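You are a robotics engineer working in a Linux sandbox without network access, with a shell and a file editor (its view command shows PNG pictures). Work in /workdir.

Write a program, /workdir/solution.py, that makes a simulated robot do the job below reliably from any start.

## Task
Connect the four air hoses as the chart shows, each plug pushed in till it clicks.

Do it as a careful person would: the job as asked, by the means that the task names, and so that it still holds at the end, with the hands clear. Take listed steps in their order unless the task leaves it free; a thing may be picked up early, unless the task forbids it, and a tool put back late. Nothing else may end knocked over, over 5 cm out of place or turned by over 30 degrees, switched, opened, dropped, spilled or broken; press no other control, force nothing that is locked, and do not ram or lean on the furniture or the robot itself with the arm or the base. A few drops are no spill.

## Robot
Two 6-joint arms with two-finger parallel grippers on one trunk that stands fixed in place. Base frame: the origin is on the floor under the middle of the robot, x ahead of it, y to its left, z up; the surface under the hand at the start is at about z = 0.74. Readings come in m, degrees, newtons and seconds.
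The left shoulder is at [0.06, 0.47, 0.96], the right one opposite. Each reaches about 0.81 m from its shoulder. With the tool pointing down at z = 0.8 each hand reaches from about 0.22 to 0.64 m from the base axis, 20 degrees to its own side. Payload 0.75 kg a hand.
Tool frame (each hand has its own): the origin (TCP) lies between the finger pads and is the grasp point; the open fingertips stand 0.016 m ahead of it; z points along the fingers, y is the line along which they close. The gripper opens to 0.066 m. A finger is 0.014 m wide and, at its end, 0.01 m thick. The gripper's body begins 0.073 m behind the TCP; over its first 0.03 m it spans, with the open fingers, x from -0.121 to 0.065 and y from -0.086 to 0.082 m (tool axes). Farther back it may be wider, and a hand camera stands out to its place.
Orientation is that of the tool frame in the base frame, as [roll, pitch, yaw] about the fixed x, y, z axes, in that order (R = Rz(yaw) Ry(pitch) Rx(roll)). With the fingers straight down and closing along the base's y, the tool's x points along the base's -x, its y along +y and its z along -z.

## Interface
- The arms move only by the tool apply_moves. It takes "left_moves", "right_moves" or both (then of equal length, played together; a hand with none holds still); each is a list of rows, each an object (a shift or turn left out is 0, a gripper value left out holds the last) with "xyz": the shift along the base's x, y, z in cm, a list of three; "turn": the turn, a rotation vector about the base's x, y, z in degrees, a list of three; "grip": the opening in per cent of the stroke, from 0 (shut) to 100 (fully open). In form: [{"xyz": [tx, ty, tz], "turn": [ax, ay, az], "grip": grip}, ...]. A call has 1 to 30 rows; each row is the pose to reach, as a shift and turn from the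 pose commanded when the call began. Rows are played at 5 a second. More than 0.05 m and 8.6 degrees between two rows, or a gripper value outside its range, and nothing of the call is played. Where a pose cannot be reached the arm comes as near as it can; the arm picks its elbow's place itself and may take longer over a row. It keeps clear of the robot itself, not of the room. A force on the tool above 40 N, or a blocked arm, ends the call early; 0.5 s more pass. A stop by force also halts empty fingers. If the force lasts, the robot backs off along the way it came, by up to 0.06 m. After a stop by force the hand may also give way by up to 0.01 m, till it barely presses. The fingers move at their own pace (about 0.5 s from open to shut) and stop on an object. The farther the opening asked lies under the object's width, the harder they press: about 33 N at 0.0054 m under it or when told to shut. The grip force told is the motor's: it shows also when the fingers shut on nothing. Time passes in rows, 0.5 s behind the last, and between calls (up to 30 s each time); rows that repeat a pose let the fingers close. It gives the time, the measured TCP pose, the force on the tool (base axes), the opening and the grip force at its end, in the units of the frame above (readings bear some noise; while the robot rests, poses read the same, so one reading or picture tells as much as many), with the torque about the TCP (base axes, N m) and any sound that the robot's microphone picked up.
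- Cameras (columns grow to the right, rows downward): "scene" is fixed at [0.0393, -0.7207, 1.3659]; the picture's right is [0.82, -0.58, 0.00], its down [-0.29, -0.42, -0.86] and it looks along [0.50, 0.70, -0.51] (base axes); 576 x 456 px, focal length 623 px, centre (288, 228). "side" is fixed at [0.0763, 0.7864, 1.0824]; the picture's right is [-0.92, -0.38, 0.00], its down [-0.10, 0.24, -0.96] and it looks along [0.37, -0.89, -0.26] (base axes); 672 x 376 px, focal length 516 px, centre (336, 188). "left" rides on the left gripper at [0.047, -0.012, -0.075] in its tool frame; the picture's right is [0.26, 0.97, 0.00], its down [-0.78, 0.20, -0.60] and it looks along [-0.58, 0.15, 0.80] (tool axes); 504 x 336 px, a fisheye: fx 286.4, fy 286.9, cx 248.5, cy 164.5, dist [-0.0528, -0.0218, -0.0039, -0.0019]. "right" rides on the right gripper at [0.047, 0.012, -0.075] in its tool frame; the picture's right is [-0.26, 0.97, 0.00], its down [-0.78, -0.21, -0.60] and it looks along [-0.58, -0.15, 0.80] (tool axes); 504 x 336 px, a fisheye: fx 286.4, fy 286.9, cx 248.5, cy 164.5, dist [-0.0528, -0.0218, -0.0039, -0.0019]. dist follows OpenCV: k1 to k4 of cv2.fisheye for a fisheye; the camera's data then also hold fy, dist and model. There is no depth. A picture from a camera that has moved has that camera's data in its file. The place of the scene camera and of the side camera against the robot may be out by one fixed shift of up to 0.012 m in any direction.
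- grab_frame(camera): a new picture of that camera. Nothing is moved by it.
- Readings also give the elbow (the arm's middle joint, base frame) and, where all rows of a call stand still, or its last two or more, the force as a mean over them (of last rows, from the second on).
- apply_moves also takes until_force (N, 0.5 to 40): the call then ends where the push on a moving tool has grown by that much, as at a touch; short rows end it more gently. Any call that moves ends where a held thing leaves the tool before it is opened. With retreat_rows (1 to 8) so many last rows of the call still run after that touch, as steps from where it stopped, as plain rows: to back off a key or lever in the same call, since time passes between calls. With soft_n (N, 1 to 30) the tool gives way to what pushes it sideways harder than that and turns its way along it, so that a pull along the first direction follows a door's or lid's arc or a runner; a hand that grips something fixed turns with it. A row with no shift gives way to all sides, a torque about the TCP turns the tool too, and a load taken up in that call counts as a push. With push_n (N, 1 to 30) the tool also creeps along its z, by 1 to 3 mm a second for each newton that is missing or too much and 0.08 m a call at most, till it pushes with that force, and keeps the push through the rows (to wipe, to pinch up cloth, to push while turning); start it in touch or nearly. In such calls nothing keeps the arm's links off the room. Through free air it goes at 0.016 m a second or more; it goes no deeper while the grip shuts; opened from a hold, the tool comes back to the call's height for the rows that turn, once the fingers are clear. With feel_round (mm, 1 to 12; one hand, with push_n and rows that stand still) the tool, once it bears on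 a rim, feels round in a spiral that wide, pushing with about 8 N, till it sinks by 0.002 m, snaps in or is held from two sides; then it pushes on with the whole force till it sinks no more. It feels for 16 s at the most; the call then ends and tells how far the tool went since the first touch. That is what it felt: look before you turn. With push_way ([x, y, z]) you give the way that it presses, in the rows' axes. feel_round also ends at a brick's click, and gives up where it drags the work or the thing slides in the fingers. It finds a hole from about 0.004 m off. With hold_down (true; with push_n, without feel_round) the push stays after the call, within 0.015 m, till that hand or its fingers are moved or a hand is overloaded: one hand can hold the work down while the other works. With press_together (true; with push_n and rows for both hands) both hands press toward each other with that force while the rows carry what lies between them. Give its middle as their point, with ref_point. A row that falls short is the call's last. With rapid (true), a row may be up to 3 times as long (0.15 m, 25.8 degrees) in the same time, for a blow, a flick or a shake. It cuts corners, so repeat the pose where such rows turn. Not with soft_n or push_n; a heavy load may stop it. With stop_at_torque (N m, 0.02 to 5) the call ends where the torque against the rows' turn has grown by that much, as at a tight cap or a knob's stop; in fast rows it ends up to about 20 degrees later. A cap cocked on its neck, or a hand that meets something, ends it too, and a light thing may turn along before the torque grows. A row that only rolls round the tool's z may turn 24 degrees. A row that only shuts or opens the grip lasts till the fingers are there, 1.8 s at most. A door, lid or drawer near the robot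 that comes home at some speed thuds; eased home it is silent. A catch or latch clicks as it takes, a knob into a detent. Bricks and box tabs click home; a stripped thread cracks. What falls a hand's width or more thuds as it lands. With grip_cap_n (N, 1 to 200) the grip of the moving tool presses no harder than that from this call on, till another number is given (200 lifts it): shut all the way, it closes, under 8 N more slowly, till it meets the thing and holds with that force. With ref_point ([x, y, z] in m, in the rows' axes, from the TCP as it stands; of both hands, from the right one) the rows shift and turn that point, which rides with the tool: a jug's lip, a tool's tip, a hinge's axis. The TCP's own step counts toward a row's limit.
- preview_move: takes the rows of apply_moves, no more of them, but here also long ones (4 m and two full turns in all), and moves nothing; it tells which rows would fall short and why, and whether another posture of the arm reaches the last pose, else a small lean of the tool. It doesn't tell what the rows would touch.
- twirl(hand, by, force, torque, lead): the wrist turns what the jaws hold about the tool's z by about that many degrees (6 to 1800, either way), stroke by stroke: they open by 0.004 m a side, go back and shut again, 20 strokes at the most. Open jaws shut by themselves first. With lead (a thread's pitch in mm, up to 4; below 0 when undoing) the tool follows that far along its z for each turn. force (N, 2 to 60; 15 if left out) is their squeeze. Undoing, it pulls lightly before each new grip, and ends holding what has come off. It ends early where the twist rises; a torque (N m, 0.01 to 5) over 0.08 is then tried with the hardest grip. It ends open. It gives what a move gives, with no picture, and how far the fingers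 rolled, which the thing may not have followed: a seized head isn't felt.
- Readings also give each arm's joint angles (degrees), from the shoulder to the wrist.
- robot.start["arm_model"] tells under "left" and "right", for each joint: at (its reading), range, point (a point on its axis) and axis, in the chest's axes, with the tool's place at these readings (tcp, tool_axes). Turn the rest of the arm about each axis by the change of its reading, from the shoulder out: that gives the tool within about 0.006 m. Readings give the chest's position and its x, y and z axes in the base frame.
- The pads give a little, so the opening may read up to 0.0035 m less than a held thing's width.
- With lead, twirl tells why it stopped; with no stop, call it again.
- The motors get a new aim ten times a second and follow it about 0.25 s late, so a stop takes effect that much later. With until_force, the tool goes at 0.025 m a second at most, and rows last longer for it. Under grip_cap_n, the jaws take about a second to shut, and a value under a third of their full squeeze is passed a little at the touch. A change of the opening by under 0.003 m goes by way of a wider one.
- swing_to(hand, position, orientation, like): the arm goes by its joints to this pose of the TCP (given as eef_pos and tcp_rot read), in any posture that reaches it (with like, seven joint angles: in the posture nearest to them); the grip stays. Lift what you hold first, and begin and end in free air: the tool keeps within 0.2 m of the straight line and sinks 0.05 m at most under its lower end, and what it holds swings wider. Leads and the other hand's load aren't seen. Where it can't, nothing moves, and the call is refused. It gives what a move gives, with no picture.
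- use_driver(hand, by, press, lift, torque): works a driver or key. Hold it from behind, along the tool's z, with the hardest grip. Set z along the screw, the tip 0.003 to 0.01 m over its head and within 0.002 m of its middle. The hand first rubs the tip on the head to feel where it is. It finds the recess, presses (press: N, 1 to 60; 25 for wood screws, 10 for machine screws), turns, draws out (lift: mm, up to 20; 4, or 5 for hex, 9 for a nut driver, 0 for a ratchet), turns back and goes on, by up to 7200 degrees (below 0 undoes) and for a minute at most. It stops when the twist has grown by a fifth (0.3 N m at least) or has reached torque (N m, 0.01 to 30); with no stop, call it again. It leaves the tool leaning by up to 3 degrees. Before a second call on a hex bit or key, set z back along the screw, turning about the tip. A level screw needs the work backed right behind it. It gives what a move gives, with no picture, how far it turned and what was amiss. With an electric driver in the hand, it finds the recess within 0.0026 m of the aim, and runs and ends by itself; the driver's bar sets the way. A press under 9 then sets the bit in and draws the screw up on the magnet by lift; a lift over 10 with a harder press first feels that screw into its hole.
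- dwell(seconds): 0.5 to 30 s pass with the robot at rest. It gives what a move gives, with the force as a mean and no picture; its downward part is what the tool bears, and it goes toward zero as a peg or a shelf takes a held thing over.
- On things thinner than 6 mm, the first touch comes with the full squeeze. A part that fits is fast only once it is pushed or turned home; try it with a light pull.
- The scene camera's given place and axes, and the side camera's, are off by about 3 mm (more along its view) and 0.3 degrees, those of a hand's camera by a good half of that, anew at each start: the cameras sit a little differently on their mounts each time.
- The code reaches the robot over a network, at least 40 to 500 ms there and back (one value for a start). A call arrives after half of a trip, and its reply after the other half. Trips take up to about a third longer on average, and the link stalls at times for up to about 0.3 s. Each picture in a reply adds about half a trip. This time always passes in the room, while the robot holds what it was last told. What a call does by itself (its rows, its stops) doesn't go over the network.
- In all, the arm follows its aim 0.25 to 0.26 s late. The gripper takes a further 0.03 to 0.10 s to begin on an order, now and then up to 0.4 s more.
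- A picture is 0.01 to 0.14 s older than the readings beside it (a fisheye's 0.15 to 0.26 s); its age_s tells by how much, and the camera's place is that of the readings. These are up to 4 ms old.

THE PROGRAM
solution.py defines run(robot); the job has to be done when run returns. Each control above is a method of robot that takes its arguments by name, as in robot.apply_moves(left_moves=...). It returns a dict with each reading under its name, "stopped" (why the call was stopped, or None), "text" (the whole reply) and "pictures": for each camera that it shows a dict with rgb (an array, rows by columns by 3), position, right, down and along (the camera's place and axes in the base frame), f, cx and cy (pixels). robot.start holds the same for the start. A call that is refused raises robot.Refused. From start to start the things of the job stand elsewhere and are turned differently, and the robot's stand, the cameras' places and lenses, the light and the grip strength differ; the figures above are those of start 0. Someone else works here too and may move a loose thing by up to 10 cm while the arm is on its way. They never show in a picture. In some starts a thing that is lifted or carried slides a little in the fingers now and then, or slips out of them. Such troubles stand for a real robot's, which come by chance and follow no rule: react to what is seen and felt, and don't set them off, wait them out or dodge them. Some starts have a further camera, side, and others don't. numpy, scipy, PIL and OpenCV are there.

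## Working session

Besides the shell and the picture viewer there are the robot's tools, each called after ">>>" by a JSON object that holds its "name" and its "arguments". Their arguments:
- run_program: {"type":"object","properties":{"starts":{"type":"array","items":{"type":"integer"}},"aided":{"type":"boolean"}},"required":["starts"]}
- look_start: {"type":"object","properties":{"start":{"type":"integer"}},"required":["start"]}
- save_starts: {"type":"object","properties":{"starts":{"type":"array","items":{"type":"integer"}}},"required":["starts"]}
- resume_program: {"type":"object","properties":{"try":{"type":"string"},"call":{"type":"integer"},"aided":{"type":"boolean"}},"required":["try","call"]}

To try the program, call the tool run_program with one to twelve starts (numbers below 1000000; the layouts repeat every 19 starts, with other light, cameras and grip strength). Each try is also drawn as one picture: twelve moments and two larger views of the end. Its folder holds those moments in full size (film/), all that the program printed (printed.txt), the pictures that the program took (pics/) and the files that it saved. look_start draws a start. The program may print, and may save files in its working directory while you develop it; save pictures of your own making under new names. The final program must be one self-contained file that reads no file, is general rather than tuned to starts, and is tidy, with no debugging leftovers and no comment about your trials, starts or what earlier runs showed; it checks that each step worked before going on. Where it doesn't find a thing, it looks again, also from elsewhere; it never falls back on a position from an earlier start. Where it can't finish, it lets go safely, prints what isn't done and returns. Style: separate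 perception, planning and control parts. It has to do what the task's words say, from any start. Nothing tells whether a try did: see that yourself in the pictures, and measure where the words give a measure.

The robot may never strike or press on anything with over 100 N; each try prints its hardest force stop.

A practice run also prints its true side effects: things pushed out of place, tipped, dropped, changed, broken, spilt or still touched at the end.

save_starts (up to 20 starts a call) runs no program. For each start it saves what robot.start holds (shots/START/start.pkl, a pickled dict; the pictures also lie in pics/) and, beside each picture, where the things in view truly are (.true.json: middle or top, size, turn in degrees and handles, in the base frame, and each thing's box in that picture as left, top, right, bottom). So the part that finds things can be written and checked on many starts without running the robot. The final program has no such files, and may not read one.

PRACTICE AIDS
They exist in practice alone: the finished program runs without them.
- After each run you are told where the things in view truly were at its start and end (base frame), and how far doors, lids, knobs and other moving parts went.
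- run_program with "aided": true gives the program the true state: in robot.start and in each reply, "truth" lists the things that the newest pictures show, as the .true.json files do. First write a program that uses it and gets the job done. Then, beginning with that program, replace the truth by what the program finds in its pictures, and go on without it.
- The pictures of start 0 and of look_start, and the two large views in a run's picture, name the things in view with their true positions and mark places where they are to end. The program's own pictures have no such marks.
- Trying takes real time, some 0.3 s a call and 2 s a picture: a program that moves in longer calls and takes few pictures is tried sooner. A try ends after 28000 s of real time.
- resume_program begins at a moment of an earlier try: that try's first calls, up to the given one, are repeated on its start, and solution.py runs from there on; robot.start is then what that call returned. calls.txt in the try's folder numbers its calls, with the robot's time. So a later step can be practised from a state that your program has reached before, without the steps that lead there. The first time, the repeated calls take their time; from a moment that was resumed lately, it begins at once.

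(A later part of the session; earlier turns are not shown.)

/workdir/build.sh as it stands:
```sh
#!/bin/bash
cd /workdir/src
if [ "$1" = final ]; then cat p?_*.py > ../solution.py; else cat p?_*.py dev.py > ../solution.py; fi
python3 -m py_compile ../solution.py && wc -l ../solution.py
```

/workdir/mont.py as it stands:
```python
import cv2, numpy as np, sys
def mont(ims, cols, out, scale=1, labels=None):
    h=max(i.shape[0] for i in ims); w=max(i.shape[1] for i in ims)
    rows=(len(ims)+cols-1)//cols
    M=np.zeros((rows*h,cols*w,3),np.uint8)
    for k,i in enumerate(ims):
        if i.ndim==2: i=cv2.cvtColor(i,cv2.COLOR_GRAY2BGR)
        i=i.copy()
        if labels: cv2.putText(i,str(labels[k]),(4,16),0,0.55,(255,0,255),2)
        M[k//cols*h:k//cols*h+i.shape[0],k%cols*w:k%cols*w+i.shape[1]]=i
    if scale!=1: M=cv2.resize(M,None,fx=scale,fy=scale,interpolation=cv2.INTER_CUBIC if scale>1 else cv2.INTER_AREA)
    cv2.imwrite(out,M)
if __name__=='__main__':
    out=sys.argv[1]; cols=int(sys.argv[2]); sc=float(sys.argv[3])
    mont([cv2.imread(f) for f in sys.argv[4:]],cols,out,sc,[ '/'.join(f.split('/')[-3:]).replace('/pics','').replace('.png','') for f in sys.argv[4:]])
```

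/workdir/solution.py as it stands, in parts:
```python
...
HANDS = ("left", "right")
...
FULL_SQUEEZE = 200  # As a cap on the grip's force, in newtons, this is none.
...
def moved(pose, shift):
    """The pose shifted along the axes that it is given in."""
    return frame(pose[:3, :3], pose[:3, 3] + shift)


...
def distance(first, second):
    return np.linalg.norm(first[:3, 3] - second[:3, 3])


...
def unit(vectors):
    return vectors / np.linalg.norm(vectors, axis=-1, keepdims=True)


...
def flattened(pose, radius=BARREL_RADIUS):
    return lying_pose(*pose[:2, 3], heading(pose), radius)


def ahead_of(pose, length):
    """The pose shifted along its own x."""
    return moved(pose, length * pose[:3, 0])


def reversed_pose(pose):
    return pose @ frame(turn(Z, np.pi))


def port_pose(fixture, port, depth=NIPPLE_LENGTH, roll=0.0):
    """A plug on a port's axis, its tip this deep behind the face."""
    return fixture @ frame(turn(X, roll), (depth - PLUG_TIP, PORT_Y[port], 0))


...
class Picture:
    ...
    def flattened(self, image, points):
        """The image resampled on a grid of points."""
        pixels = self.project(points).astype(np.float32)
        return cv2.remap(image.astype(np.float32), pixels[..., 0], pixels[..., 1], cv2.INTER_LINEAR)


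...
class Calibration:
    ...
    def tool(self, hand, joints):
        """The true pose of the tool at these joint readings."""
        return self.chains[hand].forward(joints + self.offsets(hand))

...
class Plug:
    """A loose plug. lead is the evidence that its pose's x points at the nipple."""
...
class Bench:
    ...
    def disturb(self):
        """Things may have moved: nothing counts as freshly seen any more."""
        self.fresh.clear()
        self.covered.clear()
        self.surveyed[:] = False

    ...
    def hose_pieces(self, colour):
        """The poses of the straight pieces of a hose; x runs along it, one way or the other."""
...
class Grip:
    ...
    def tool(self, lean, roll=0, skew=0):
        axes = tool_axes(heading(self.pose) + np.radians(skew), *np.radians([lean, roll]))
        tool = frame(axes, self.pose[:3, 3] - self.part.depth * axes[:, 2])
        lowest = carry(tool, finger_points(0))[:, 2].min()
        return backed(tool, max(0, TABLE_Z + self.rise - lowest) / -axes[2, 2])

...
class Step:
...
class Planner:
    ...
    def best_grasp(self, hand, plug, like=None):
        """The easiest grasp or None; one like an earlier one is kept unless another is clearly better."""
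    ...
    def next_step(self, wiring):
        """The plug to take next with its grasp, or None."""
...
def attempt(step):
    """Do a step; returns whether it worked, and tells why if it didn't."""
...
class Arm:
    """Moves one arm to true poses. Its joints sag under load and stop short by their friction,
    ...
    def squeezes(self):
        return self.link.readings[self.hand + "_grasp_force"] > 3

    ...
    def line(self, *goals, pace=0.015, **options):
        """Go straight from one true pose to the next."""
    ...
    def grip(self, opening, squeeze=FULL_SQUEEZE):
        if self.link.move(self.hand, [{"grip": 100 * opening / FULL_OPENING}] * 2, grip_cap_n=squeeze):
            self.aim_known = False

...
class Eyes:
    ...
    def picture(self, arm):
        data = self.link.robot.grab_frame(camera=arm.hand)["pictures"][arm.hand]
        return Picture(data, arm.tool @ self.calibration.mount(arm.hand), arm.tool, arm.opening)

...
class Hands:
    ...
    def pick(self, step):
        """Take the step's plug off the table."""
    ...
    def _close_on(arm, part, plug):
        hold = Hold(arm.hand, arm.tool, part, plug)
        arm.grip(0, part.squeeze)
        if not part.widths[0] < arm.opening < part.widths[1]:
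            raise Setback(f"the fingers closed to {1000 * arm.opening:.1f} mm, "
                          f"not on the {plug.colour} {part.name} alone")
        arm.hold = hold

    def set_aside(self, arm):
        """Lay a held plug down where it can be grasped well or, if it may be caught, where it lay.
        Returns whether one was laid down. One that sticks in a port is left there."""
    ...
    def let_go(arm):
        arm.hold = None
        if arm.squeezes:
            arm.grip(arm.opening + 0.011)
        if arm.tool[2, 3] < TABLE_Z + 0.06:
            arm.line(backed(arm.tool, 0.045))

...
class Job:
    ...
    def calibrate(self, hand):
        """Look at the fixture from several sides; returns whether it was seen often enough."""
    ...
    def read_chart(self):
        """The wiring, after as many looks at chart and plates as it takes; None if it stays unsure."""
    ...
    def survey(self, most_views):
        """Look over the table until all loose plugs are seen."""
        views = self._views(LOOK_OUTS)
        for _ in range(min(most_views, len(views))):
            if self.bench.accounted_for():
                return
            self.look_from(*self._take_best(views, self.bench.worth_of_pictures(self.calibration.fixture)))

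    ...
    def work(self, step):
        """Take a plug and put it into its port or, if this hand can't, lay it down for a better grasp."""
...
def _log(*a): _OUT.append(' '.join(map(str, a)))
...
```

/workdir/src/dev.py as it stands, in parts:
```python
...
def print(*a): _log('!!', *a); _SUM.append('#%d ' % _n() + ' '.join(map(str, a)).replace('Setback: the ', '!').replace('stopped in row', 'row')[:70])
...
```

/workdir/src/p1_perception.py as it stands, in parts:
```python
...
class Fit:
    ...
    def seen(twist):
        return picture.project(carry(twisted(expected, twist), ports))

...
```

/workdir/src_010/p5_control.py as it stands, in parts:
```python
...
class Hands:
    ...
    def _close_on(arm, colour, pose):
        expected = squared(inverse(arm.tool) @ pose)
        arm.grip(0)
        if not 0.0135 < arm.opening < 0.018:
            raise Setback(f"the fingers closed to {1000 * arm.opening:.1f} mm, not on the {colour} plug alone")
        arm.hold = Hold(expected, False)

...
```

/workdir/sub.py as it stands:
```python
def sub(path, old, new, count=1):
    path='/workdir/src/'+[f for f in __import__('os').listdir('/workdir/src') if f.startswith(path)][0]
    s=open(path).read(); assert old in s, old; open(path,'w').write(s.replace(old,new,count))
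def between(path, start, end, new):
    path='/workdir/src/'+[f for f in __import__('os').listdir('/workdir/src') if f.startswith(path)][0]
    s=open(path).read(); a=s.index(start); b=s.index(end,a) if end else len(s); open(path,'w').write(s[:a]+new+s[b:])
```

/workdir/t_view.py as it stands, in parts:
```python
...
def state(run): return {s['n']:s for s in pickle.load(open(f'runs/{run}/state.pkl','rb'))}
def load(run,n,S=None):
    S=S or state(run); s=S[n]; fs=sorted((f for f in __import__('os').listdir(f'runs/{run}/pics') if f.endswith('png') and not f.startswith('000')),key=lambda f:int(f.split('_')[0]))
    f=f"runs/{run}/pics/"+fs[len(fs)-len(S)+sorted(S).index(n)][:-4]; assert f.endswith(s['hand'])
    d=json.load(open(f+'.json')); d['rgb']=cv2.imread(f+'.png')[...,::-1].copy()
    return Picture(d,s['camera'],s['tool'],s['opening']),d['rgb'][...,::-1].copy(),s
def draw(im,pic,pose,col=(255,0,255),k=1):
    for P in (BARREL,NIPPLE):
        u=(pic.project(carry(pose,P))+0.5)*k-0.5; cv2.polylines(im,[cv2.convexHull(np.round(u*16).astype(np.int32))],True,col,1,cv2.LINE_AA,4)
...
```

>>> {"name": "run_program", "arguments": {"starts": [100,107,119,126,116,115,97,122,127,138]}}

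```text
start 100: the program ran to its end; ended at 589 s after 325 calls; force stops 0; side effects: none; picture: runs/023_start100/film.png
truly, at the start (base frame, m): blue air hose middle [0.259, 0.203, 0.743]; blue hose plug middle [0.32, 0.084, 0.748], turned 43.0 degrees; blue hose plug middle [0.363, 0.12, 0.748], turned 43.0 degrees; yellow air hose middle [0.258, -0.265, 0.743]; yellow hose plug middle [0.292, -0.136, 0.748], turned -24.0 degrees; yellow hose plug middle [0.342, -0.162, 0.748], turned -24.0 degrees; red air hose middle [0.472, 0.3, 0.743]; red hose plug middle [0.427, 0.185, 0.748], turned -22.0 degrees; red hose plug middle [0.478, 0.163, 0.748], turned -21.0 degrees; green air hose middle [0.387, -0.215, 0.743]; green hose plug middle [0.394, -0.082, 0.748], turned -12.0 degrees; green hose plug middle [0.448, -0.097, 0.748], turned -12.0 degrees
truly, at the end (base frame, m): blue air hose middle [0.392, 0.181, 0.759]; blue hose plug middle [0.494, 0.028, 0.78], turned 165.0 degrees; blue hose plug middle [0.494, 0.335, 0.78], turned -90.0 degrees; yellow air hose middle [0.377, -0.002, 0.759]; yellow hose plug middle [0.494, 0.116, 0.78], turned -5.0 degrees; yellow hose plug middle [0.494, -0.122, 0.78], turned -15.0 degrees; red air hose middle [0.407, 0.097, 0.757]; red hose plug middle [0.494, -0.016, 0.78], turned -125.0 degrees; red hose plug middle [0.493, 0.222, 0.78], turned -135.0 degrees; green air hose middle [0.393, -0.082, 0.758]; green hose plug middle [0.494, 0.072, 0.78], turned 92.0 degrees; green hose plug middle [0.494, -0.235, 0.78], turned -169.0 degrees
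chart#37 r1L-ends lay r1L ok g7R miss ok r5L ok b0L-ends lay b0L ok y6R ok y2R lay y2L ok g3R lay g3R ok b4L-ends SNARED lay b4L ok inspect t=588

start 107: the program ran to its end; ended at 534 s after 302 calls; force stops 0; side effects: none; picture: runs/023_start107/film.png
truly, at the start (base frame, m): blue air hose middle [0.449, 0.144, 0.743]; blue hose plug middle [0.364, 0.042, 0.748], turned -24.0 degrees; blue hose plug middle [0.414, 0.016, 0.748], turned -24.0 degrees; yellow air hose middle [0.427, -0.309, 0.744]; yellow hose plug middle [0.338, -0.211, 0.748], turned 17.0 degrees; yellow hose plug middle [0.386, -0.18, 0.748], turned -54.0 degrees; red air hose middle [0.493, 0.322, 0.743]; red hose plug middle [0.465, 0.192, 0.748], turned 3.0 degrees; red hose plug middle [0.521, 0.192, 0.748], turned 3.0 degrees; green air hose middle [0.426, -0.304, 0.745]; green hose plug middle [0.456, -0.172, 0.748], turned -7.0 degrees; green hose plug middle [0.504, -0.198, 0.748], turned -31.0 degrees
truly, at the end (base frame, m): blue air hose middle [0.464, 0.131, 0.765]; blue hose plug middle [0.544, -0.022, 0.78], turned 92.0 degrees; blue hose plug middle [0.544, 0.285, 0.78], turned 57.0 degrees; yellow air hose middle [0.435, -0.072, 0.759]; yellow hose plug middle [0.544, 0.066, 0.78], turned 89.0 degrees; yellow hose plug middle [0.544, -0.172, 0.78], turned 18.0 degrees; red air hose middle [0.43, 0.059, 0.756]; red hose plug middle [0.544, -0.066, 0.78], turned 156.0 degrees; red hose plug middle [0.544, 0.172, 0.78], turned 137.0 degrees; green air hose middle [0.443, -0.122, 0.762]; green hose plug middle [0.544, 0.022, 0.78], turned 89.0 degrees; green hose plug middle [0.543, -0.285, 0.78], turned 97.0 degrees
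chart#37 g7R ok r1L-ends lay r1L ok b0L ok g3R ok y6L-ends lay y6R ok r5L lay r5R ok b4L ok y2L lay y2R ok inspect t=534

start 119: the program ran to its end; ended at 502 s after 285 calls; force stops 0; side effects: none; picture: runs/023_start119/film.png
truly, at the start (base frame, m): blue air hose middle [0.259, 0.203, 0.743]; blue hose plug middle [0.32, 0.084, 0.748], turned 43.0 degrees; blue hose plug middle [0.363, 0.12, 0.748], turned 43.0 degrees; yellow air hose middle [0.258, -0.265, 0.743]; yellow hose plug middle [0.292, -0.136, 0.748], turned -24.0 degrees; yellow hose plug middle [0.342, -0.162, 0.748], turned -24.0 degrees; red air hose middle [0.472, 0.3, 0.743]; red hose plug middle [0.427, 0.185, 0.748], turned -22.0 degrees; red hose plug middle [0.478, 0.163, 0.748], turned -21.0 degrees; green air hose middle [0.387, -0.215, 0.743]; green hose plug middle [0.394, -0.082, 0.748], turned -12.0 degrees; green hose plug middle [0.448, -0.097, 0.748], turned -12.0 degrees
truly, at the end (base frame, m): blue air hose middle [0.392, 0.181, 0.758]; blue hose plug middle [0.494, 0.028, 0.78], turned 175.0 degrees; blue hose plug middle [0.494, 0.335, 0.78], turned 166.0 degrees; yellow air hose middle [0.379, -0.001, 0.756]; yellow hose plug middle [0.494, 0.116, 0.78], turned 24.0 degrees; yellow hose plug middle [0.494, -0.122, 0.78], turned 24.0 degrees; red air hose middle [0.42, 0.096, 0.764]; red hose plug middle [0.494, -0.016, 0.78], turned 84.0 degrees; red hose plug middle [0.493, 0.222, 0.78], turned -1.0 degrees; green air hose middle [0.394, -0.081, 0.757]; green hose plug middle [0.494, 0.072, 0.78], turned 90.0 degrees; green hose plug middle [0.494, -0.235, 0.78], turned 79.0 degrees
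chart#35 r1L-ends lay r1L ok g7R ok b0L ok r5L SNARED #136 !red plug can't be put in as it is held. lay g3R ok y6R ok y2R lay y2L ok b4L ok r5L ok inspect t=502

start 126: the program ran to its end; ended at 700 s after 348 calls; force stops 0; side effects: none; picture: runs/023_start126/film.png
truly, at the start (base frame, m): blue air hose middle [0.449, 0.145, 0.743]; blue hose plug middle [0.364, 0.042, 0.748], turned -24.0 degrees; blue hose plug middle [0.414, 0.016, 0.748], turned -24.0 degrees; yellow air hose middle [0.427, -0.309, 0.744]; yellow hose plug middle [0.338, -0.211, 0.748], turned 17.0 degrees; yellow hose plug middle [0.387, -0.18, 0.748], turned -54.0 degrees; red air hose middle [0.492, 0.322, 0.743]; red hose plug middle [0.465, 0.192, 0.748], turned 3.0 degrees; red hose plug middle [0.521, 0.192, 0.748], turned 3.0 degrees; green air hose middle [0.426, -0.303, 0.745]; green hose plug middle [0.456, -0.172, 0.748], turned -7.0 degrees; green hose plug middle [0.504, -0.198, 0.748], turned -31.0 degrees
truly, at the end (base frame, m): blue air hose middle [0.464, 0.13, 0.764]; blue hose plug middle [0.544, -0.022, 0.78], turned 92.0 degrees; blue hose plug middle [0.544, 0.285, 0.78], turned 136.0 degrees; yellow air hose middle [0.433, -0.053, 0.765]; yellow hose plug middle [0.544, 0.066, 0.78], turned 88.0 degrees; yellow hose plug middle [0.544, -0.172, 0.78], turned 57.0 degrees; red air hose middle [0.429, 0.059, 0.756]; red hose plug middle [0.544, -0.066, 0.78], turned 167.0 degrees; red hose plug middle [0.544, 0.172, 0.78], turned 172.0 degrees; green air hose middle [0.442, -0.131, 0.758]; green hose plug middle [0.543, 0.022, 0.78], turned 90.0 degrees; green hose plug middle [0.543, -0.285, 0.78], turned 96.0 degrees
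chart#61 g7R ok r1L-ends lay r1L ok b0L ok g3R ok y6L-ends lay y6R miss ok r5L lay r5R ok y2R #266 !yellow plug isn't where it was. b4L lay b4L ok y2R ok inspect press1 ok t=700

start 116: the program ran to its end; ended at 538 s after 271 calls; force stops 0; side effects: none; picture: runs/023_start116/film.png
truly, at the start (base frame, m): blue air hose middle [0.379, 0.098, 0.743]; blue hose plug middle [0.376, -0.009, 0.748], turned -19.0 degrees; blue hose plug middle [0.428, -0.029, 0.748], turned -16.0 degrees; yellow air hose middle [0.328, -0.338, 0.743]; yellow hose plug middle [0.282, -0.213, 0.748], turned 11.0 degrees; yellow hose plug middle [0.338, -0.205, 0.748], turned 11.0 degrees; red air hose middle [0.373, 0.259, 0.743]; red hose plug middle [0.399, 0.129, 0.748], turned 22.0 degrees; red hose plug middle [0.451, 0.151, 0.748], turned 26.0 degrees; green air hose middle [0.36, -0.178, 0.743]; green hose plug middle [0.275, -0.07, 0.748], turned 11.0 degrees; green hose plug middle [0.33, -0.063, 0.748], turned 9.0 degrees
truly, at the end (base frame, m): blue air hose middle [0.396, 0.072, 0.759]; blue hose plug middle [0.494, -0.072, 0.78], turned 91.0 degrees; blue hose plug middle [0.494, 0.235, 0.78], turned 82.0 degrees; yellow air hose middle [0.417, -0.111, 0.767]; yellow hose plug middle [0.493, 0.016, 0.779], turned 48.0 degrees; yellow hose plug middle [0.494, -0.222, 0.78], turned 45.0 degrees; red air hose middle [0.378, 0.002, 0.76]; red hose plug middle [0.494, -0.116, 0.78], turned 32.0 degrees; red hose plug middle [0.494, 0.122, 0.78], turned 86.0 degrees; green air hose middle [0.394, -0.186, 0.764]; green hose plug middle [0.494, -0.028, 0.78], turned -78.0 degrees; green hose plug middle [0.494, -0.335, 0.78], turned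 169.0 degrees
chart#38 r1L ok b0L ok g7R ok y6R lay y6R ok y2R ok r5L lay r5R ok b4L ok g3R ok inspect t=538

start 115: the program ran to its end; ended at 677 s after 343 calls; force stops 0; side effects: none; picture: runs/023_start115/film.png
truly, at the start (base frame, m): blue air hose middle [0.261, 0.292, 0.743]; blue hose plug middle [0.287, 0.161, 0.748], turned 26.0 degrees; blue hose plug middle [0.338, 0.183, 0.748], turned 26.0 degrees; yellow air hose middle [0.374, -0.081, 0.743]; yellow hose plug middle [0.366, 0.05, 0.748], turned -1.0 degrees; yellow hose plug middle [0.422, 0.046, 0.748], turned -1.0 degrees; red air hose middle [0.426, 0.365, 0.743]; red hose plug middle [0.4, 0.234, 0.748], turned 4.0 degrees; red hose plug middle [0.456, 0.235, 0.748], turned 4.0 degrees; green air hose middle [0.44, -0.215, 0.743]; green hose plug middle [0.417, -0.084, 0.748], turned 0.0 degrees; green hose plug middle [0.473, -0.086, 0.748], turned 0.0 degrees; hose chart middle [0.697, 0.089, 0.898], turned -97.0 degrees
truly, at the end (base frame, m): blue air hose middle [0.394, 0.221, 0.761]; blue hose plug middle [0.494, 0.078, 0.78], turned 175.0 degrees; blue hose plug middle [0.494, 0.385, 0.78], turned -137.0 degrees; yellow air hose middle [0.38, 0.05, 0.754]; yellow hose plug middle [0.494, 0.166, 0.78], turned 34.0 degrees; yellow hose plug middle [0.494, -0.072, 0.779], turned -83.0 degrees; red air hose middle [0.383, 0.171, 0.759]; red hose plug middle [0.494, 0.034, 0.78], turned -143.0 degrees; red hose plug middle [0.494, 0.272, 0.78], turned -160.0 degrees; green air hose middle [0.393, -0.032, 0.759]; green hose plug middle [0.494, 0.122, 0.78], turned 125.0 degrees; green hose plug middle [0.494, -0.185, 0.78], turned 108.0 degrees
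chart#37 g7R #49 !green plug can't be put in as it is held. lay r1L-ends lay r1L ok y2L ok g7R ok y6L ok g3L-ends lay g3L ok r5L-ends lay r5L ok b0L #266 !fingers closed to 8.7 mm, not on the blue hose alone. b4L ok b0L-ends lay b0L ok inspect t=677

start 97: the program ran to its end; ended at 623 s after 333 calls; force stops 0; side effects: none; picture: runs/023_start97/film.png
truly, at the start (base frame, m): blue air hose middle [0.379, 0.098, 0.743]; blue hose plug middle [0.376, -0.009, 0.748], turned -19.0 degrees; blue hose plug middle [0.428, -0.029, 0.748], turned -16.0 degrees; yellow air hose middle [0.328, -0.338, 0.743]; yellow hose plug middle [0.282, -0.213, 0.748], turned 11.0 degrees; yellow hose plug middle [0.338, -0.205, 0.748], turned 11.0 degrees; red air hose middle [0.373, 0.259, 0.743]; red hose plug middle [0.399, 0.129, 0.748], turned 22.0 degrees; red hose plug middle [0.451, 0.151, 0.748], turned 26.0 degrees; green air hose middle [0.36, -0.178, 0.743]; green hose plug middle [0.275, -0.07, 0.748], turned 11.0 degrees; green hose plug middle [0.33, -0.063, 0.748], turned 9.0 degrees; hose chart middle [0.741, -0.167, 0.898], turned -81.0 degrees
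truly, at the end (base frame, m): blue air hose middle [0.396, 0.071, 0.759]; blue hose plug middle [0.494, -0.072, 0.78], turned 90.0 degrees; blue hose plug middle [0.494, 0.235, 0.78], turned 177.0 degrees; yellow air hose middle [0.378, -0.104, 0.759]; yellow hose plug middle [0.494, 0.016, 0.78], turned 143.0 degrees; yellow hose plug middle [0.494, -0.222, 0.78], turned 101.0 degrees; red air hose middle [0.38, 0.009, 0.754]; red hose plug middle [0.494, -0.116, 0.78], turned -115.0 degrees; red hose plug middle [0.494, 0.122, 0.78], turned 114.0 degrees; green air hose middle [0.395, -0.187, 0.761]; green hose plug middle [0.493, -0.028, 0.78], turned 153.0 degrees; green hose plug middle [0.494, -0.335, 0.78], turned 148.0 degrees
chart#58 r1L miss miss ok b0L #116 !blue plug can't be put in as it is held. lay g7R ok r5L lay r5R ok b0L ok b4L ok g3R ok y6R-ends lay y6R ok y2R ok inspect press0 ok t=623

start 122: the program ran to its end; ended at 500 s after 283 calls; force stops 0; side effects: none; picture: runs/023_start122/film.png
truly, at the start (base frame, m): blue air hose middle [0.287, 0.179, 0.743]; blue hose plug middle [0.248, 0.051, 0.748], turned -2.0 degrees; blue hose plug middle [0.304, 0.047, 0.748], turned -2.0 degrees; yellow air hose middle [0.337, -0.241, 0.743]; yellow hose plug middle [0.298, -0.114, 0.748], turned 8.0 degrees; yellow hose plug middle [0.353, -0.109, 0.748], turned 8.0 degrees; red air hose middle [0.358, 0.088, 0.743]; red hose plug middle [0.297, -0.034, 0.748], turned -3.0 degrees; red hose plug middle [0.353, -0.04, 0.748], turned -3.0 degrees; green air hose middle [0.458, -0.279, 0.743]; green hose plug middle [0.391, -0.179, 0.748], turned 42.0 degrees; green hose plug middle [0.435, -0.144, 0.748], turned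 43.0 degrees
truly, at the end (base frame, m): blue air hose middle [0.391, 0.081, 0.761]; blue hose plug middle [0.494, -0.072, 0.78], turned -167.0 degrees; blue hose plug middle [0.494, 0.235, 0.78], turned -156.0 degrees; yellow air hose middle [0.378, -0.103, 0.758]; yellow hose plug middle [0.493, 0.016, 0.78], turned 37.0 degrees; yellow hose plug middle [0.494, -0.222, 0.78], turned 76.0 degrees; red air hose middle [0.379, 0.011, 0.757]; red hose plug middle [0.494, -0.116, 0.78], turned -36.0 degrees; red hose plug middle [0.494, 0.122, 0.78], turned -144.0 degrees; green air hose middle [0.392, -0.177, 0.762]; green hose plug middle [0.494, -0.028, 0.78], turned -1.0 degrees; green hose plug middle [0.494, -0.335, 0.78], turned -61.0 degrees
chart#36 g7R lay g7R ok r1L ok r5R ok y6R ok y2R ok b0L ok b4L-ends lay b4R ok g3R ok inspect t=500

start 127: the program ran to its end; ended at 551 s after 332 calls; force stops 0; side effects: none; picture: runs/023_start127/film.png
truly, at the start (base frame, m): blue air hose middle [0.356, 0.138, 0.743]; blue hose plug middle [0.298, 0.03, 0.748], turned -30.0 degrees; blue hose plug middle [0.346, 0.001, 0.748], turned -29.0 degrees; yellow air hose middle [0.35, -0.199, 0.743]; yellow hose plug middle [0.367, -0.067, 0.748], turned -17.0 degrees; yellow hose plug middle [0.42, -0.085, 0.748], turned -17.0 degrees; red air hose middle [0.42, 0.246, 0.743]; red hose plug middle [0.414, 0.113, 0.748], turned 12.0 degrees; red hose plug middle [0.469, 0.122, 0.748], turned 13.0 degrees; green air hose middle [0.407, -0.371, 0.743]; green hose plug middle [0.395, -0.238, 0.748], turned -4.0 degrees; green hose plug middle [0.451, -0.245, 0.748], turned -4.0 degrees
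truly, at the end (base frame, m): blue air hose middle [0.394, 0.07, 0.761]; blue hose plug middle [0.494, -0.072, 0.78], turned 92.0 degrees; blue hose plug middle [0.494, 0.235, 0.78], turned 158.0 degrees; yellow air hose middle [0.379, -0.108, 0.759]; yellow hose plug middle [0.494, 0.016, 0.78], turned 1.0 degrees; yellow hose plug middle [0.494, -0.222, 0.78], turned -127.0 degrees; red air hose middle [0.386, 0.023, 0.758]; red hose plug middle [0.494, -0.116, 0.78], turned -91.0 degrees; red hose plug middle [0.494, 0.122, 0.78], turned -169.0 degrees; green air hose middle [0.392, -0.181, 0.76]; green hose plug middle [0.494, -0.028, 0.78], turned -67.0 degrees; green hose plug middle [0.494, -0.335, 0.78], turned -78.0 degrees
chart#36 r1L-ends lay r1L ok g7R ok b0L ok y6R ok g3R SNARED lay g3R ok b4L ok y2R ok r5L-ends #254 !red plug doesn't stay where it is seen. r5L-hose #271 !red plug can't be grasped as it lies. r5L-hose #281 !red plug doesn't stay where it is seen. r5L-hose lay r5R ok inspect t=551

start 138: the program ran to its end; ended at 595 s after 289 calls; force stops 0; side effects: none; picture: runs/023_start138/film.png
truly, at the start (base frame, m): blue air hose middle [0.259, 0.203, 0.743]; blue hose plug middle [0.32, 0.084, 0.748], turned 43.0 degrees; blue hose plug middle [0.363, 0.12, 0.748], turned 43.0 degrees; yellow air hose middle [0.258, -0.265, 0.743]; yellow hose plug middle [0.292, -0.136, 0.748], turned -24.0 degrees; yellow hose plug middle [0.342, -0.162, 0.748], turned -24.0 degrees; red air hose middle [0.472, 0.3, 0.743]; red hose plug middle [0.427, 0.185, 0.748], turned -22.0 degrees; red hose plug middle [0.478, 0.163, 0.748], turned -21.0 degrees; green air hose middle [0.387, -0.215, 0.743]; green hose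 plug middle [0.394, -0.082, 0.748], turned -12.0 degrees; green hose plug middle [0.448, -0.097, 0.748], turned -12.0 degrees
truly, at the end (base frame, m): blue air hose middle [0.392, 0.182, 0.76]; blue hose plug middle [0.494, 0.028, 0.78], turned -164.0 degrees; blue hose plug middle [0.494, 0.335, 0.78], turned 161.0 degrees; yellow air hose middle [0.378, -0.004, 0.758]; yellow hose plug middle [0.494, 0.116, 0.78], turned -76.0 degrees; yellow hose plug middle [0.494, -0.122, 0.78], turned 162.0 degrees; red air hose middle [0.379, 0.095, 0.764]; red hose plug middle [0.494, -0.016, 0.78], turned -100.0 degrees; red hose plug middle [0.493, 0.222, 0.78], turned 73.0 degrees; green air hose middle [0.393, -0.082, 0.758]; green hose plug middle [0.494, 0.072, 0.78], turned 91.0 degrees; green hose plug middle [0.494, -0.235, 0.78], turned 8.0 degrees
chart#35 r1L-ends lay r1L ok g7R ok b0L ok g3R ok y6R ok y2R lay y2L miss ok r5L SNARED #230 !red plug can't be put in as it is held. lay b4L ok r5L ok inspect t=595
```

```bash
cd /workdir && grep -h "heard: pop\|thud" runs/023_*/log.txt | head; grep -n "grip 0 (6" runs/023_*/log.txt | cut -c1-140; python3 - <<'EOF'
import glob,re,subprocess,cv2
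from t_view import *
ims=[];lab=[]
for f in sorted(glob.glob('runs/023_*/log.txt')):
    run=f.split('/')[1]; S=state(run); seen=set()
    for l in open(f):
        m=re.match(r'\s+#(\d+) held .* snared (\w+) w 0.02',l)
        if m and int(m.group(1)) in S and int(m.group(1)) not in seen and S[int(m.group(1))]['opening']>0.02:
            n=int(m.group(1)); seen.add(n); pic,im,s=load(run,n,S); draw(im,pic,s['tool']@s['hold'])
            ims.append(im[:220,110:420]); lab.append(f'{run[9:]}#{n} {m.group(2)}')
mont(ims,5,'v/a.png',1,lab); print(len(ims))
EOF
```

```text
runs/023_start100/log.txt:412:      #251 grip 0 (6,) 7.0 0.0032 F [-2.8 -3.   3. ] (0.3742 -0.1199 0.7578) yaw -122.8 pitch -22.6
runs/023_start115/log.txt:436:      #266 grip 0 (6,) 4.0 0.0087 F [-9.7  8.7 18.7] (0.3173 0.2295 0.7568) yaw 110.8 pitch -28.3
runs/023_start126/log.txt:452:      #278 grip 0 (6,) 7.2 0.0037 F [ 2.3 -0.3  7.6] (0.3901 0.0895 0.7606) yaw 67.9 pitch -28.3
runs/023_start127/log.txt:475:      #289 grip 0 (6,) 8.3 0.0032 F [-5.4  4.1  9.5] (0.4124 0.1292 0.7603) yaw 155.7 pitch -35.7
18
```

View /workdir/v/a.png

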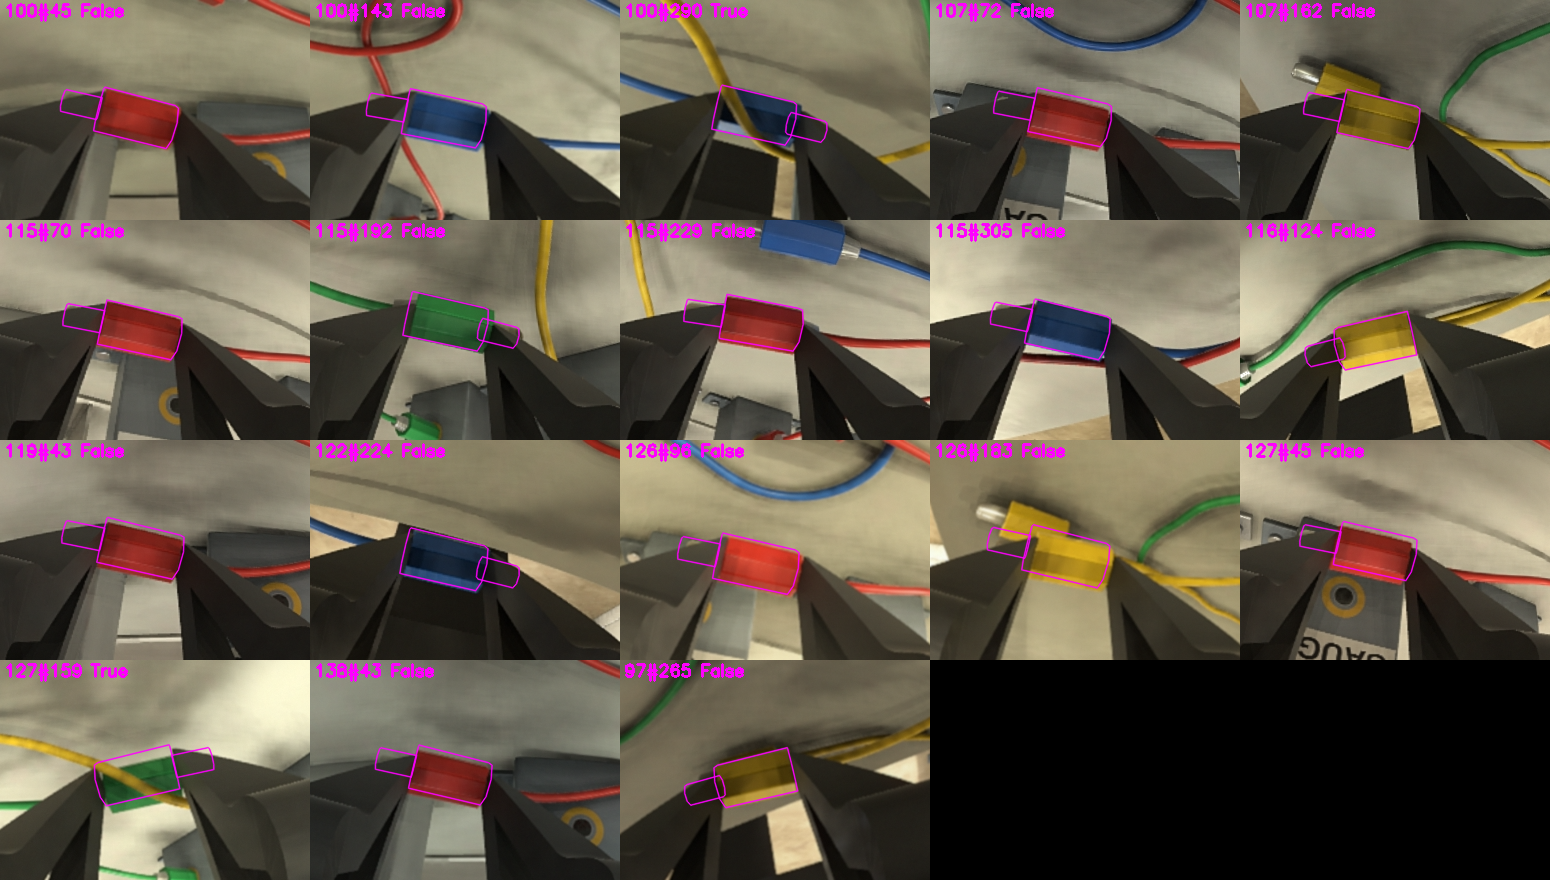

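```bash
cd /workdir && python3 - <<'EOF'
from sub import *
sub('p5', "        arm.grip(0, part.squeeze)\n", "        arm.grip(0)\n")
sub('p5', """                          f"not on the {plug.colour} {part.name} alone")
        arm.hold = hold
""", """                          f"not on the {plug.colour} {part.name} alone")
        if part.squeeze < FULL_SQUEEZE:
            arm.grip(0, part.squeeze)
        arm.hold = hold
""")
sub('p5', """_grasp_force"] > 3""", """_grasp_force"] > 1.5""")
EOF
./build.sh && cat >> solution.py <<'EOF'

_f = Arm.follow; _inj = [0]
def _fail(s, path, pace=0.03, **k):
    if s.hold and pace == 0.02 and _inj[0] == 0:
        _inj[0] = 1
        _log('EXP before', s.tool[:3, 3] * 1000)
        mv = s.link.move
        s.link.move = lambda hand, rows, **o: mv(hand, rows[:max(2, 2 * len(rows) // 3)], **o) or 'injected stop'
        try: return _f(s, path, pace, **k)
        finally: del s.link.move; _log('EXP stopped at', s.tool[:3, 3] * 1000)
    return _f(s, path, pace, **k)
Arm.follow = _fail
def _exp(robot):
    j = Job(robot)
    for h in HANDS: j.calibrate(h)
    wiring = j.read_chart()
    while not j.bench.home:
        j.survey(4); j.work(j.planner.next_step(wiring))
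    (port, colour), = j.bench.home.items()
    root = port_pose(j.calibration.fixture, port)
    done = 0
    for reach in (0.17, 0.19, 0.15, 0.2, 0.17):
        j.bench.disturb(); j.survey(4)
        pieces = sorted(j.bench.hose_pieces(colour), key=lambda p: abs(distance(p, root) - reach) + 0.5 * abs((p - root)[1, 3]))
        step = None
        for piece in pieces[:12]:
            piece = piece if piece[:3, 0] @ (piece - root)[:3, 3] > 0 else reversed_pose(piece)
            plug = Plug(colour, flattened(ahead_of(piece, 0.05)), 0.0, np.inf, port)
            g = [g for g in (j.planner.best_grasp(h, plug) for h in HANDS) if g]
            if g: step = Step(plug, min(g, key=lambda g: g.cost)); break
        if step is None: print('no piece'); continue
        arm = j.hands.arms[step.grasp.hand]
        if attempt(lambda: j.hands.pick(step)):
            done = 1; j.eyes.picture(arm)
            way = unit(np.array([0.3, 0.0, 0]) - root[:3, 3] * (1, 1, 0)) * np.array([0.3, 1, 0]); way = unit(way)
            for k in range(4):
                ok = attempt(lambda: arm.line(moved(arm.tool, 0.07 * way + 0.01 * Z), pace=0.02))
                _log('EXP dist %.3f' % distance(arm.tool, root), 'F', arm.force, 'w', arm.opening, 'gf', j.link.readings[arm.hand + '_grasp_force'], 'pops', j.link.pops)
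                if not ok or j.link.pops: break
            j.eyes.picture(arm); robot.grab_frame(camera='scene')
            attempt(lambda: arm.line(moved(arm.tool, -0.1 * way - 0.04 * Z), pace=0.02))
        attempt(lambda: j.hands.let_go(arm))
        if done: break
_run = _exp
EOF
```

```text
2479 ../solution.py
```

>>> {"name": "run_program", "arguments": {"starts": [105,109]}}

```text
start 105: the program ran to its end; ended at 187 s after 101 calls; force stops 0; side effects: none; picture: runs/024_start105/film.png
truly, at the start (base frame, m): blue air hose middle [0.315, 0.075, 0.743]; blue hose plug middle [0.295, -0.057, 0.748], turned 6.0 degrees; blue hose plug middle [0.35, -0.053, 0.748], turned 6.0 degrees; yellow air hose middle [0.298, -0.376, 0.743]; yellow hose plug middle [0.265, -0.247, 0.748], turned 5.0 degrees; yellow hose plug middle [0.321, -0.245, 0.748], turned 5.0 degrees; red air hose middle [0.377, 0.178, 0.743]; red hose plug middle [0.376, 0.045, 0.748], turned 14.0 degrees; red hose plug middle [0.43, 0.057, 0.748], turned 15.0 degrees; green air hose middle [0.445, -0.371, 0.743]; green hose plug middle [0.398, -0.247, 0.748], turned 11.0 degrees; green hose plug middle [0.453, -0.238, 0.748], turned 11.0 degrees
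truly, at the end (base frame, m): blue air hose middle [0.318, 0.06, 0.743]; blue hose plug middle [0.295, -0.057, 0.748], turned 4.0 degrees; blue hose plug middle [0.35, -0.081, 0.748], turned 23.0 degrees; yellow air hose middle [0.294, -0.376, 0.743]; yellow hose plug middle [0.265, -0.247, 0.748], turned 5.0 degrees; yellow hose plug middle [0.321, -0.245, 0.748], turned 12.0 degrees; red air hose middle [0.377, 0.178, 0.743]; red hose plug middle [0.376, 0.045, 0.748], turned 14.0 degrees; red hose plug middle [0.43, 0.057, 0.748], turned 15.0 degrees; green air hose middle [0.348, -0.264, 0.755]; green hose plug middle [0.351, -0.065, 0.765], turned -8.0 degrees; green hose plug middle [0.494, -0.385, 0.78], turned -91.0 degrees; hose chart middle [0.689, -0.002, 0.898], turned -90.0 degrees
chart#35 g7R-ends lay retrace #50 !right arm: injected stop. back g7R ok t=187

start 109: the program ran to its end; ended at 180 s after 106 calls; force stops 0; side effects: none; picture: runs/024_start109/film.png
truly, at the start (base frame, m): blue air hose middle [0.308, 0.065, 0.743]; blue hose plug middle [0.321, -0.068, 0.748], turned 21.0 degrees; blue hose plug middle [0.374, -0.051, 0.748], turned 21.0 degrees; yellow air hose middle [0.34, -0.284, 0.743]; yellow hose plug middle [0.305, -0.156, 0.748], turned 6.0 degrees; yellow hose plug middle [0.361, -0.153, 0.748], turned 6.0 degrees; red air hose middle [0.375, 0.211, 0.743]; red hose plug middle [0.394, 0.079, 0.748], turned 23.0 degrees; red hose plug middle [0.447, 0.098, 0.748], turned 23.0 degrees; green air hose middle [0.458, -0.259, 0.743]; green hose plug middle [0.411, -0.135, 0.748], turned 11.0 degrees; green hose plug middle [0.467, -0.127, 0.748], turned 11.0 degrees
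truly, at the end (base frame, m): blue air hose middle [0.302, 0.051, 0.743]; blue hose plug middle [0.32, -0.07, 0.748], turned 22.0 degrees; blue hose plug middle [0.34, -0.08, 0.748], turned 15.0 degrees; yellow air hose middle [0.34, -0.284, 0.743]; yellow hose plug middle [0.305, -0.156, 0.748], turned 6.0 degrees; yellow hose plug middle [0.361, -0.153, 0.748], turned 6.0 degrees; red air hose middle [0.316, 0.096, 0.753]; red hose plug middle [0.281, -0.042, 0.748], turned -138.0 degrees; red hose plug middle [0.494, 0.072, 0.78], turned 83.0 degrees; green air hose middle [0.46, -0.258, 0.743]; green hose plug middle [0.411, -0.135, 0.748], turned 11.0 degrees; green hose plug middle [0.47, -0.124, 0.748], turned 13.0 degrees; hose chart middle [0.703, -0.043, 0.898], turned -89.0 degrees
chart#37 g7R-ends lay retrace #49 !right arm: injected stop. back r1L ok #101 !left arm didn't get where it should. #105 !left arm didn't get where it should. t=180
```

```bash
cd /workdir && for r in $(ls -d runs/024_*); do echo $r; grep -E "EXP|grip [0-9]|heard|!!|RETRACE|LAY" $r/log.txt | cut -c1-150; done
```

```text
runs/024_start105
      #45 grip 0 () 33.2 0.0269 F [-5.9 -1.9  4.2] (0.4446 -0.2426 0.7668) yaw -171.5 pitch -28.2
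  LAY (0.3449 -0.1350 0.7480) yaw 114.1 pitch 0.0 doubtful False
EXP before [ 445.31 -243.73  791.42]
EXP stopped at [ 351.82 -145.82  834.87]
  RETRACE #50 [ 448.88 -241.93  803.31] [1.  1.1 3.4]
!! Setback: the right arm: injected stop.
  LAY (0.4525 -0.2420 0.7480) yaw 98.2 pitch 0.0 doubtful True
      #53 grip 0.0379 () 0.0 0.0378 F [-0.8  1.4  4. ] (0.4435 -0.2417 0.7667) yaw -171.1 pitch -28.2
      #64 grip 0 () 33.4 0.0157 F [-3.9 -0.9  3.5] (0.4393 -0.2253 0.7603) yaw -115.5 pitch -34.7
      #75 heard: snap
      #77 grip 0.0266 () 0.2 0.0265 F [ 0.7 -0.6  1.2] (0.4781 -0.3856 0.7915) yaw -173.4 pitch -35.5
      #89 grip 0 () 33.0 0.0023 F [-3.3 -2.   5.3] (0.3624 -0.3325 0.7570) yaw -104.5 pitch -28.3
      #90 grip 0 (6,) 7.0 0.0034 F [-2.7  0.2  4.9] (0.3629 -0.3320 0.7565) yaw -104.5 pitch -28.3
EXP dist 0.185 F [ 1.1 -0.1 -7.1] w 0.0034 gf 6.9 pops 0
EXP dist 0.244 F [-4.8 -4.5  4.3] w 0.0034 gf 7.5 pops 0
EXP dist 0.309 F [-4.8 -7.3  2.8] w 0.0034 gf 6.7 pops 0
EXP dist 0.373 F [-4.2 -9.3  1.5] w 0.0034 gf 7.7 pops 0
      #100 grip 0.0144 () 0.0 0.0145 F [ 6.1  5.1 -5.7] (0.3376 -0.1519 0.7826) yaw -103.6 pitch -28.7
runs/024_start109
      #44 grip 0 () 32.9 0.027 F [-6.2 -6.2  6. ] (0.4592 -0.1306 0.7662) yaw -170.3 pitch -28.0
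  LAY (0.3300 -0.2400 0.7480) yaw 153.0 pitch 0.0 doubtful False
EXP before [ 458.57 -131.02  790.1 ]
EXP stopped at [ 341.3  -225.34  835.13]
  RETRACE #49 [ 462.32 -128.41  806.72] [-0.9 -1.8  4.3]
!! Setback: the right arm: injected stop.
  LAY (0.4686 -0.1296 0.7480) yaw 99.2 pitch 0.0 doubtful True
      #52 grip 0.0375 () 0.0 0.0379 F [-4.  -5.4  4.2] (0.4597 -0.1293 0.7664) yaw -169.9 pitch -28.6
      #64 grip 0 () 33.1 0.0156 F [-3.1  3.1  4.4] (0.4428 0.1064 0.7606) yaw 106.6 pitch -28.0
      #76 heard: snap
      #78 grip 0.0266 () 0.0 0.0267 F [ 2.9 -3.5 -2.1] (0.4822 0.0708 0.7919) yaw -178.7 pitch -26.7
      #94 grip 0 () 32.9 0.0023 F [ 1.8 -3.7  5.4] (0.3615 0.0788 0.7582) yaw -49.9 pitch -7.8
      #95 grip 0 (6,) 7.0 0.0035 F [ 0.7 -4.1  5.5] (0.3619 0.0790 0.7582) yaw -50.0 pitch -7.8
EXP dist 0.183 F [-7.1 15.1  2.2] w 0.0035 gf 7.2 pops 0
EXP dist 0.245 F [-6.9 20.1  1.7] w 0.0035 gf 6.7 pops 0
EXP dist 0.311 F [-1.8  5.7 -3.2] w 0.0035 gf 8.0 pops 0
!! Setback: the left arm didn't get where it should.
EXP dist 0.350 F [2.  5.6 0.6] w 0.0034 gf 6.3 pops 0
!! Setback: the left arm didn't get where it should.
      #106 grip 0.0143 () 0.1 0.0145 F [  6.6 -19.7  -4.5] (0.2675 -0.0068 0.8078) yaw -47.2 pitch -5.1
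```

```bash
cd /workdir && ./build.sh final && cp solution.py solution_final_025.py && md5sum solution.py && awk 'length>112' solution.py; diff solution_final_020.py solution.py
```

```text
2394 ../solution.py
d6e3c7f992e912f05a63196eeb13b478  solution.py
66a67
> FULL_SQUEEZE = 200  # As a cap on the grip's force, in newtons, this is none.
1229c1230,1231
<     widths the opening then reads, and the rolls and skews (degrees) that the hand may have."""
---
>     widths the opening then reads, the rolls and skews (degrees) that the hand may have, and how
>     hard it squeezes. A hose is held so lightly that it slides in the fingers if it gets taut."""
1233a1236
>     squeeze: float = FULL_SQUEEZE
1241c1244
<             (*itertools.product((0, 7, -7), (0, 20, -20, 180, 160, -160)),))
---
>             (*itertools.product((0, 7, -7), (0, 20, -20, 180, 160, -160)),), squeeze=6)
1702c1705
<     def move(self, hand, rows):
---
>     def move(self, hand, rows, **options):
1705c1708
<             self.readings = self._listen(self.robot.apply_moves(**{hand + "_moves": rows}))
---
>             self.readings = self._listen(self.robot.apply_moves(**{hand + "_moves": rows}, **options))
1741c1744
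<         self.hold = None
---
>         self.hold, self.trail = None, []
1757c1760
<         return self.link.readings[self.hand + "_grasp_force"] > 3
---
>         return self.link.readings[self.hand + "_grasp_force"] > 1.5
1824a1828,1834
>     def retrace(self):
>         """Go back along the last way, from as far as the arm has got."""
>         self._find_aim()
>         joints = self.joints
>         reached = np.argmin([np.linalg.norm(aim - joints) for aim in self.trail])
>         self._play(self.trail[reached::-1], 0.02, None)
> 
1829,1830c1839,1840
<     def grip(self, opening):
<         if self.link.move(self.hand, [{"grip": 100 * opening / FULL_OPENING}] * 2):
---
>     def grip(self, opening, squeeze=FULL_SQUEEZE):
>         if self.link.move(self.hand, [{"grip": 100 * opening / FULL_OPENING}] * 2, grip_cap_n=squeeze):
1835a1846
>         self.trail = [self.aim, *steps]
1912a1924,1925
>         if hold.part is ENDS and just_lifted:
>             hold.snared = is_covered(self.picture(arm), colour, arm.tool @ hold.pose)
1953a1967
>         """Take a clear way to the goal. A hand whose load is held back returns the way it came."""
1958c1972,1977
<         arm.follow(path, pace=0.02 if arm.hold else 0.04, opening=opening)
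---
>         try:
>             arm.follow(path, pace=0.02 if arm.hold else 0.04, opening=opening)
>         except Setback:
>             if arm.holds:
>                 attempt(arm.retrace)
>             raise
2021a2041,2042
>         if part.squeeze < FULL_SQUEEZE:
>             arm.grip(0, part.squeeze)
2114c2135,2136
<         """Push harder by steps until the plug clicks; returns whether it has clicked."""
---
>         """Push harder by steps until the plug clicks; returns whether it has clicked.
>         One that has clicked before is spared the hardest push."""
2116c2138
<         for depth, force in self.PUSHES:
---
>         for depth, force in self.PUSHES[:-1] if approach.port in self.clicked else self.PUSHES:
```

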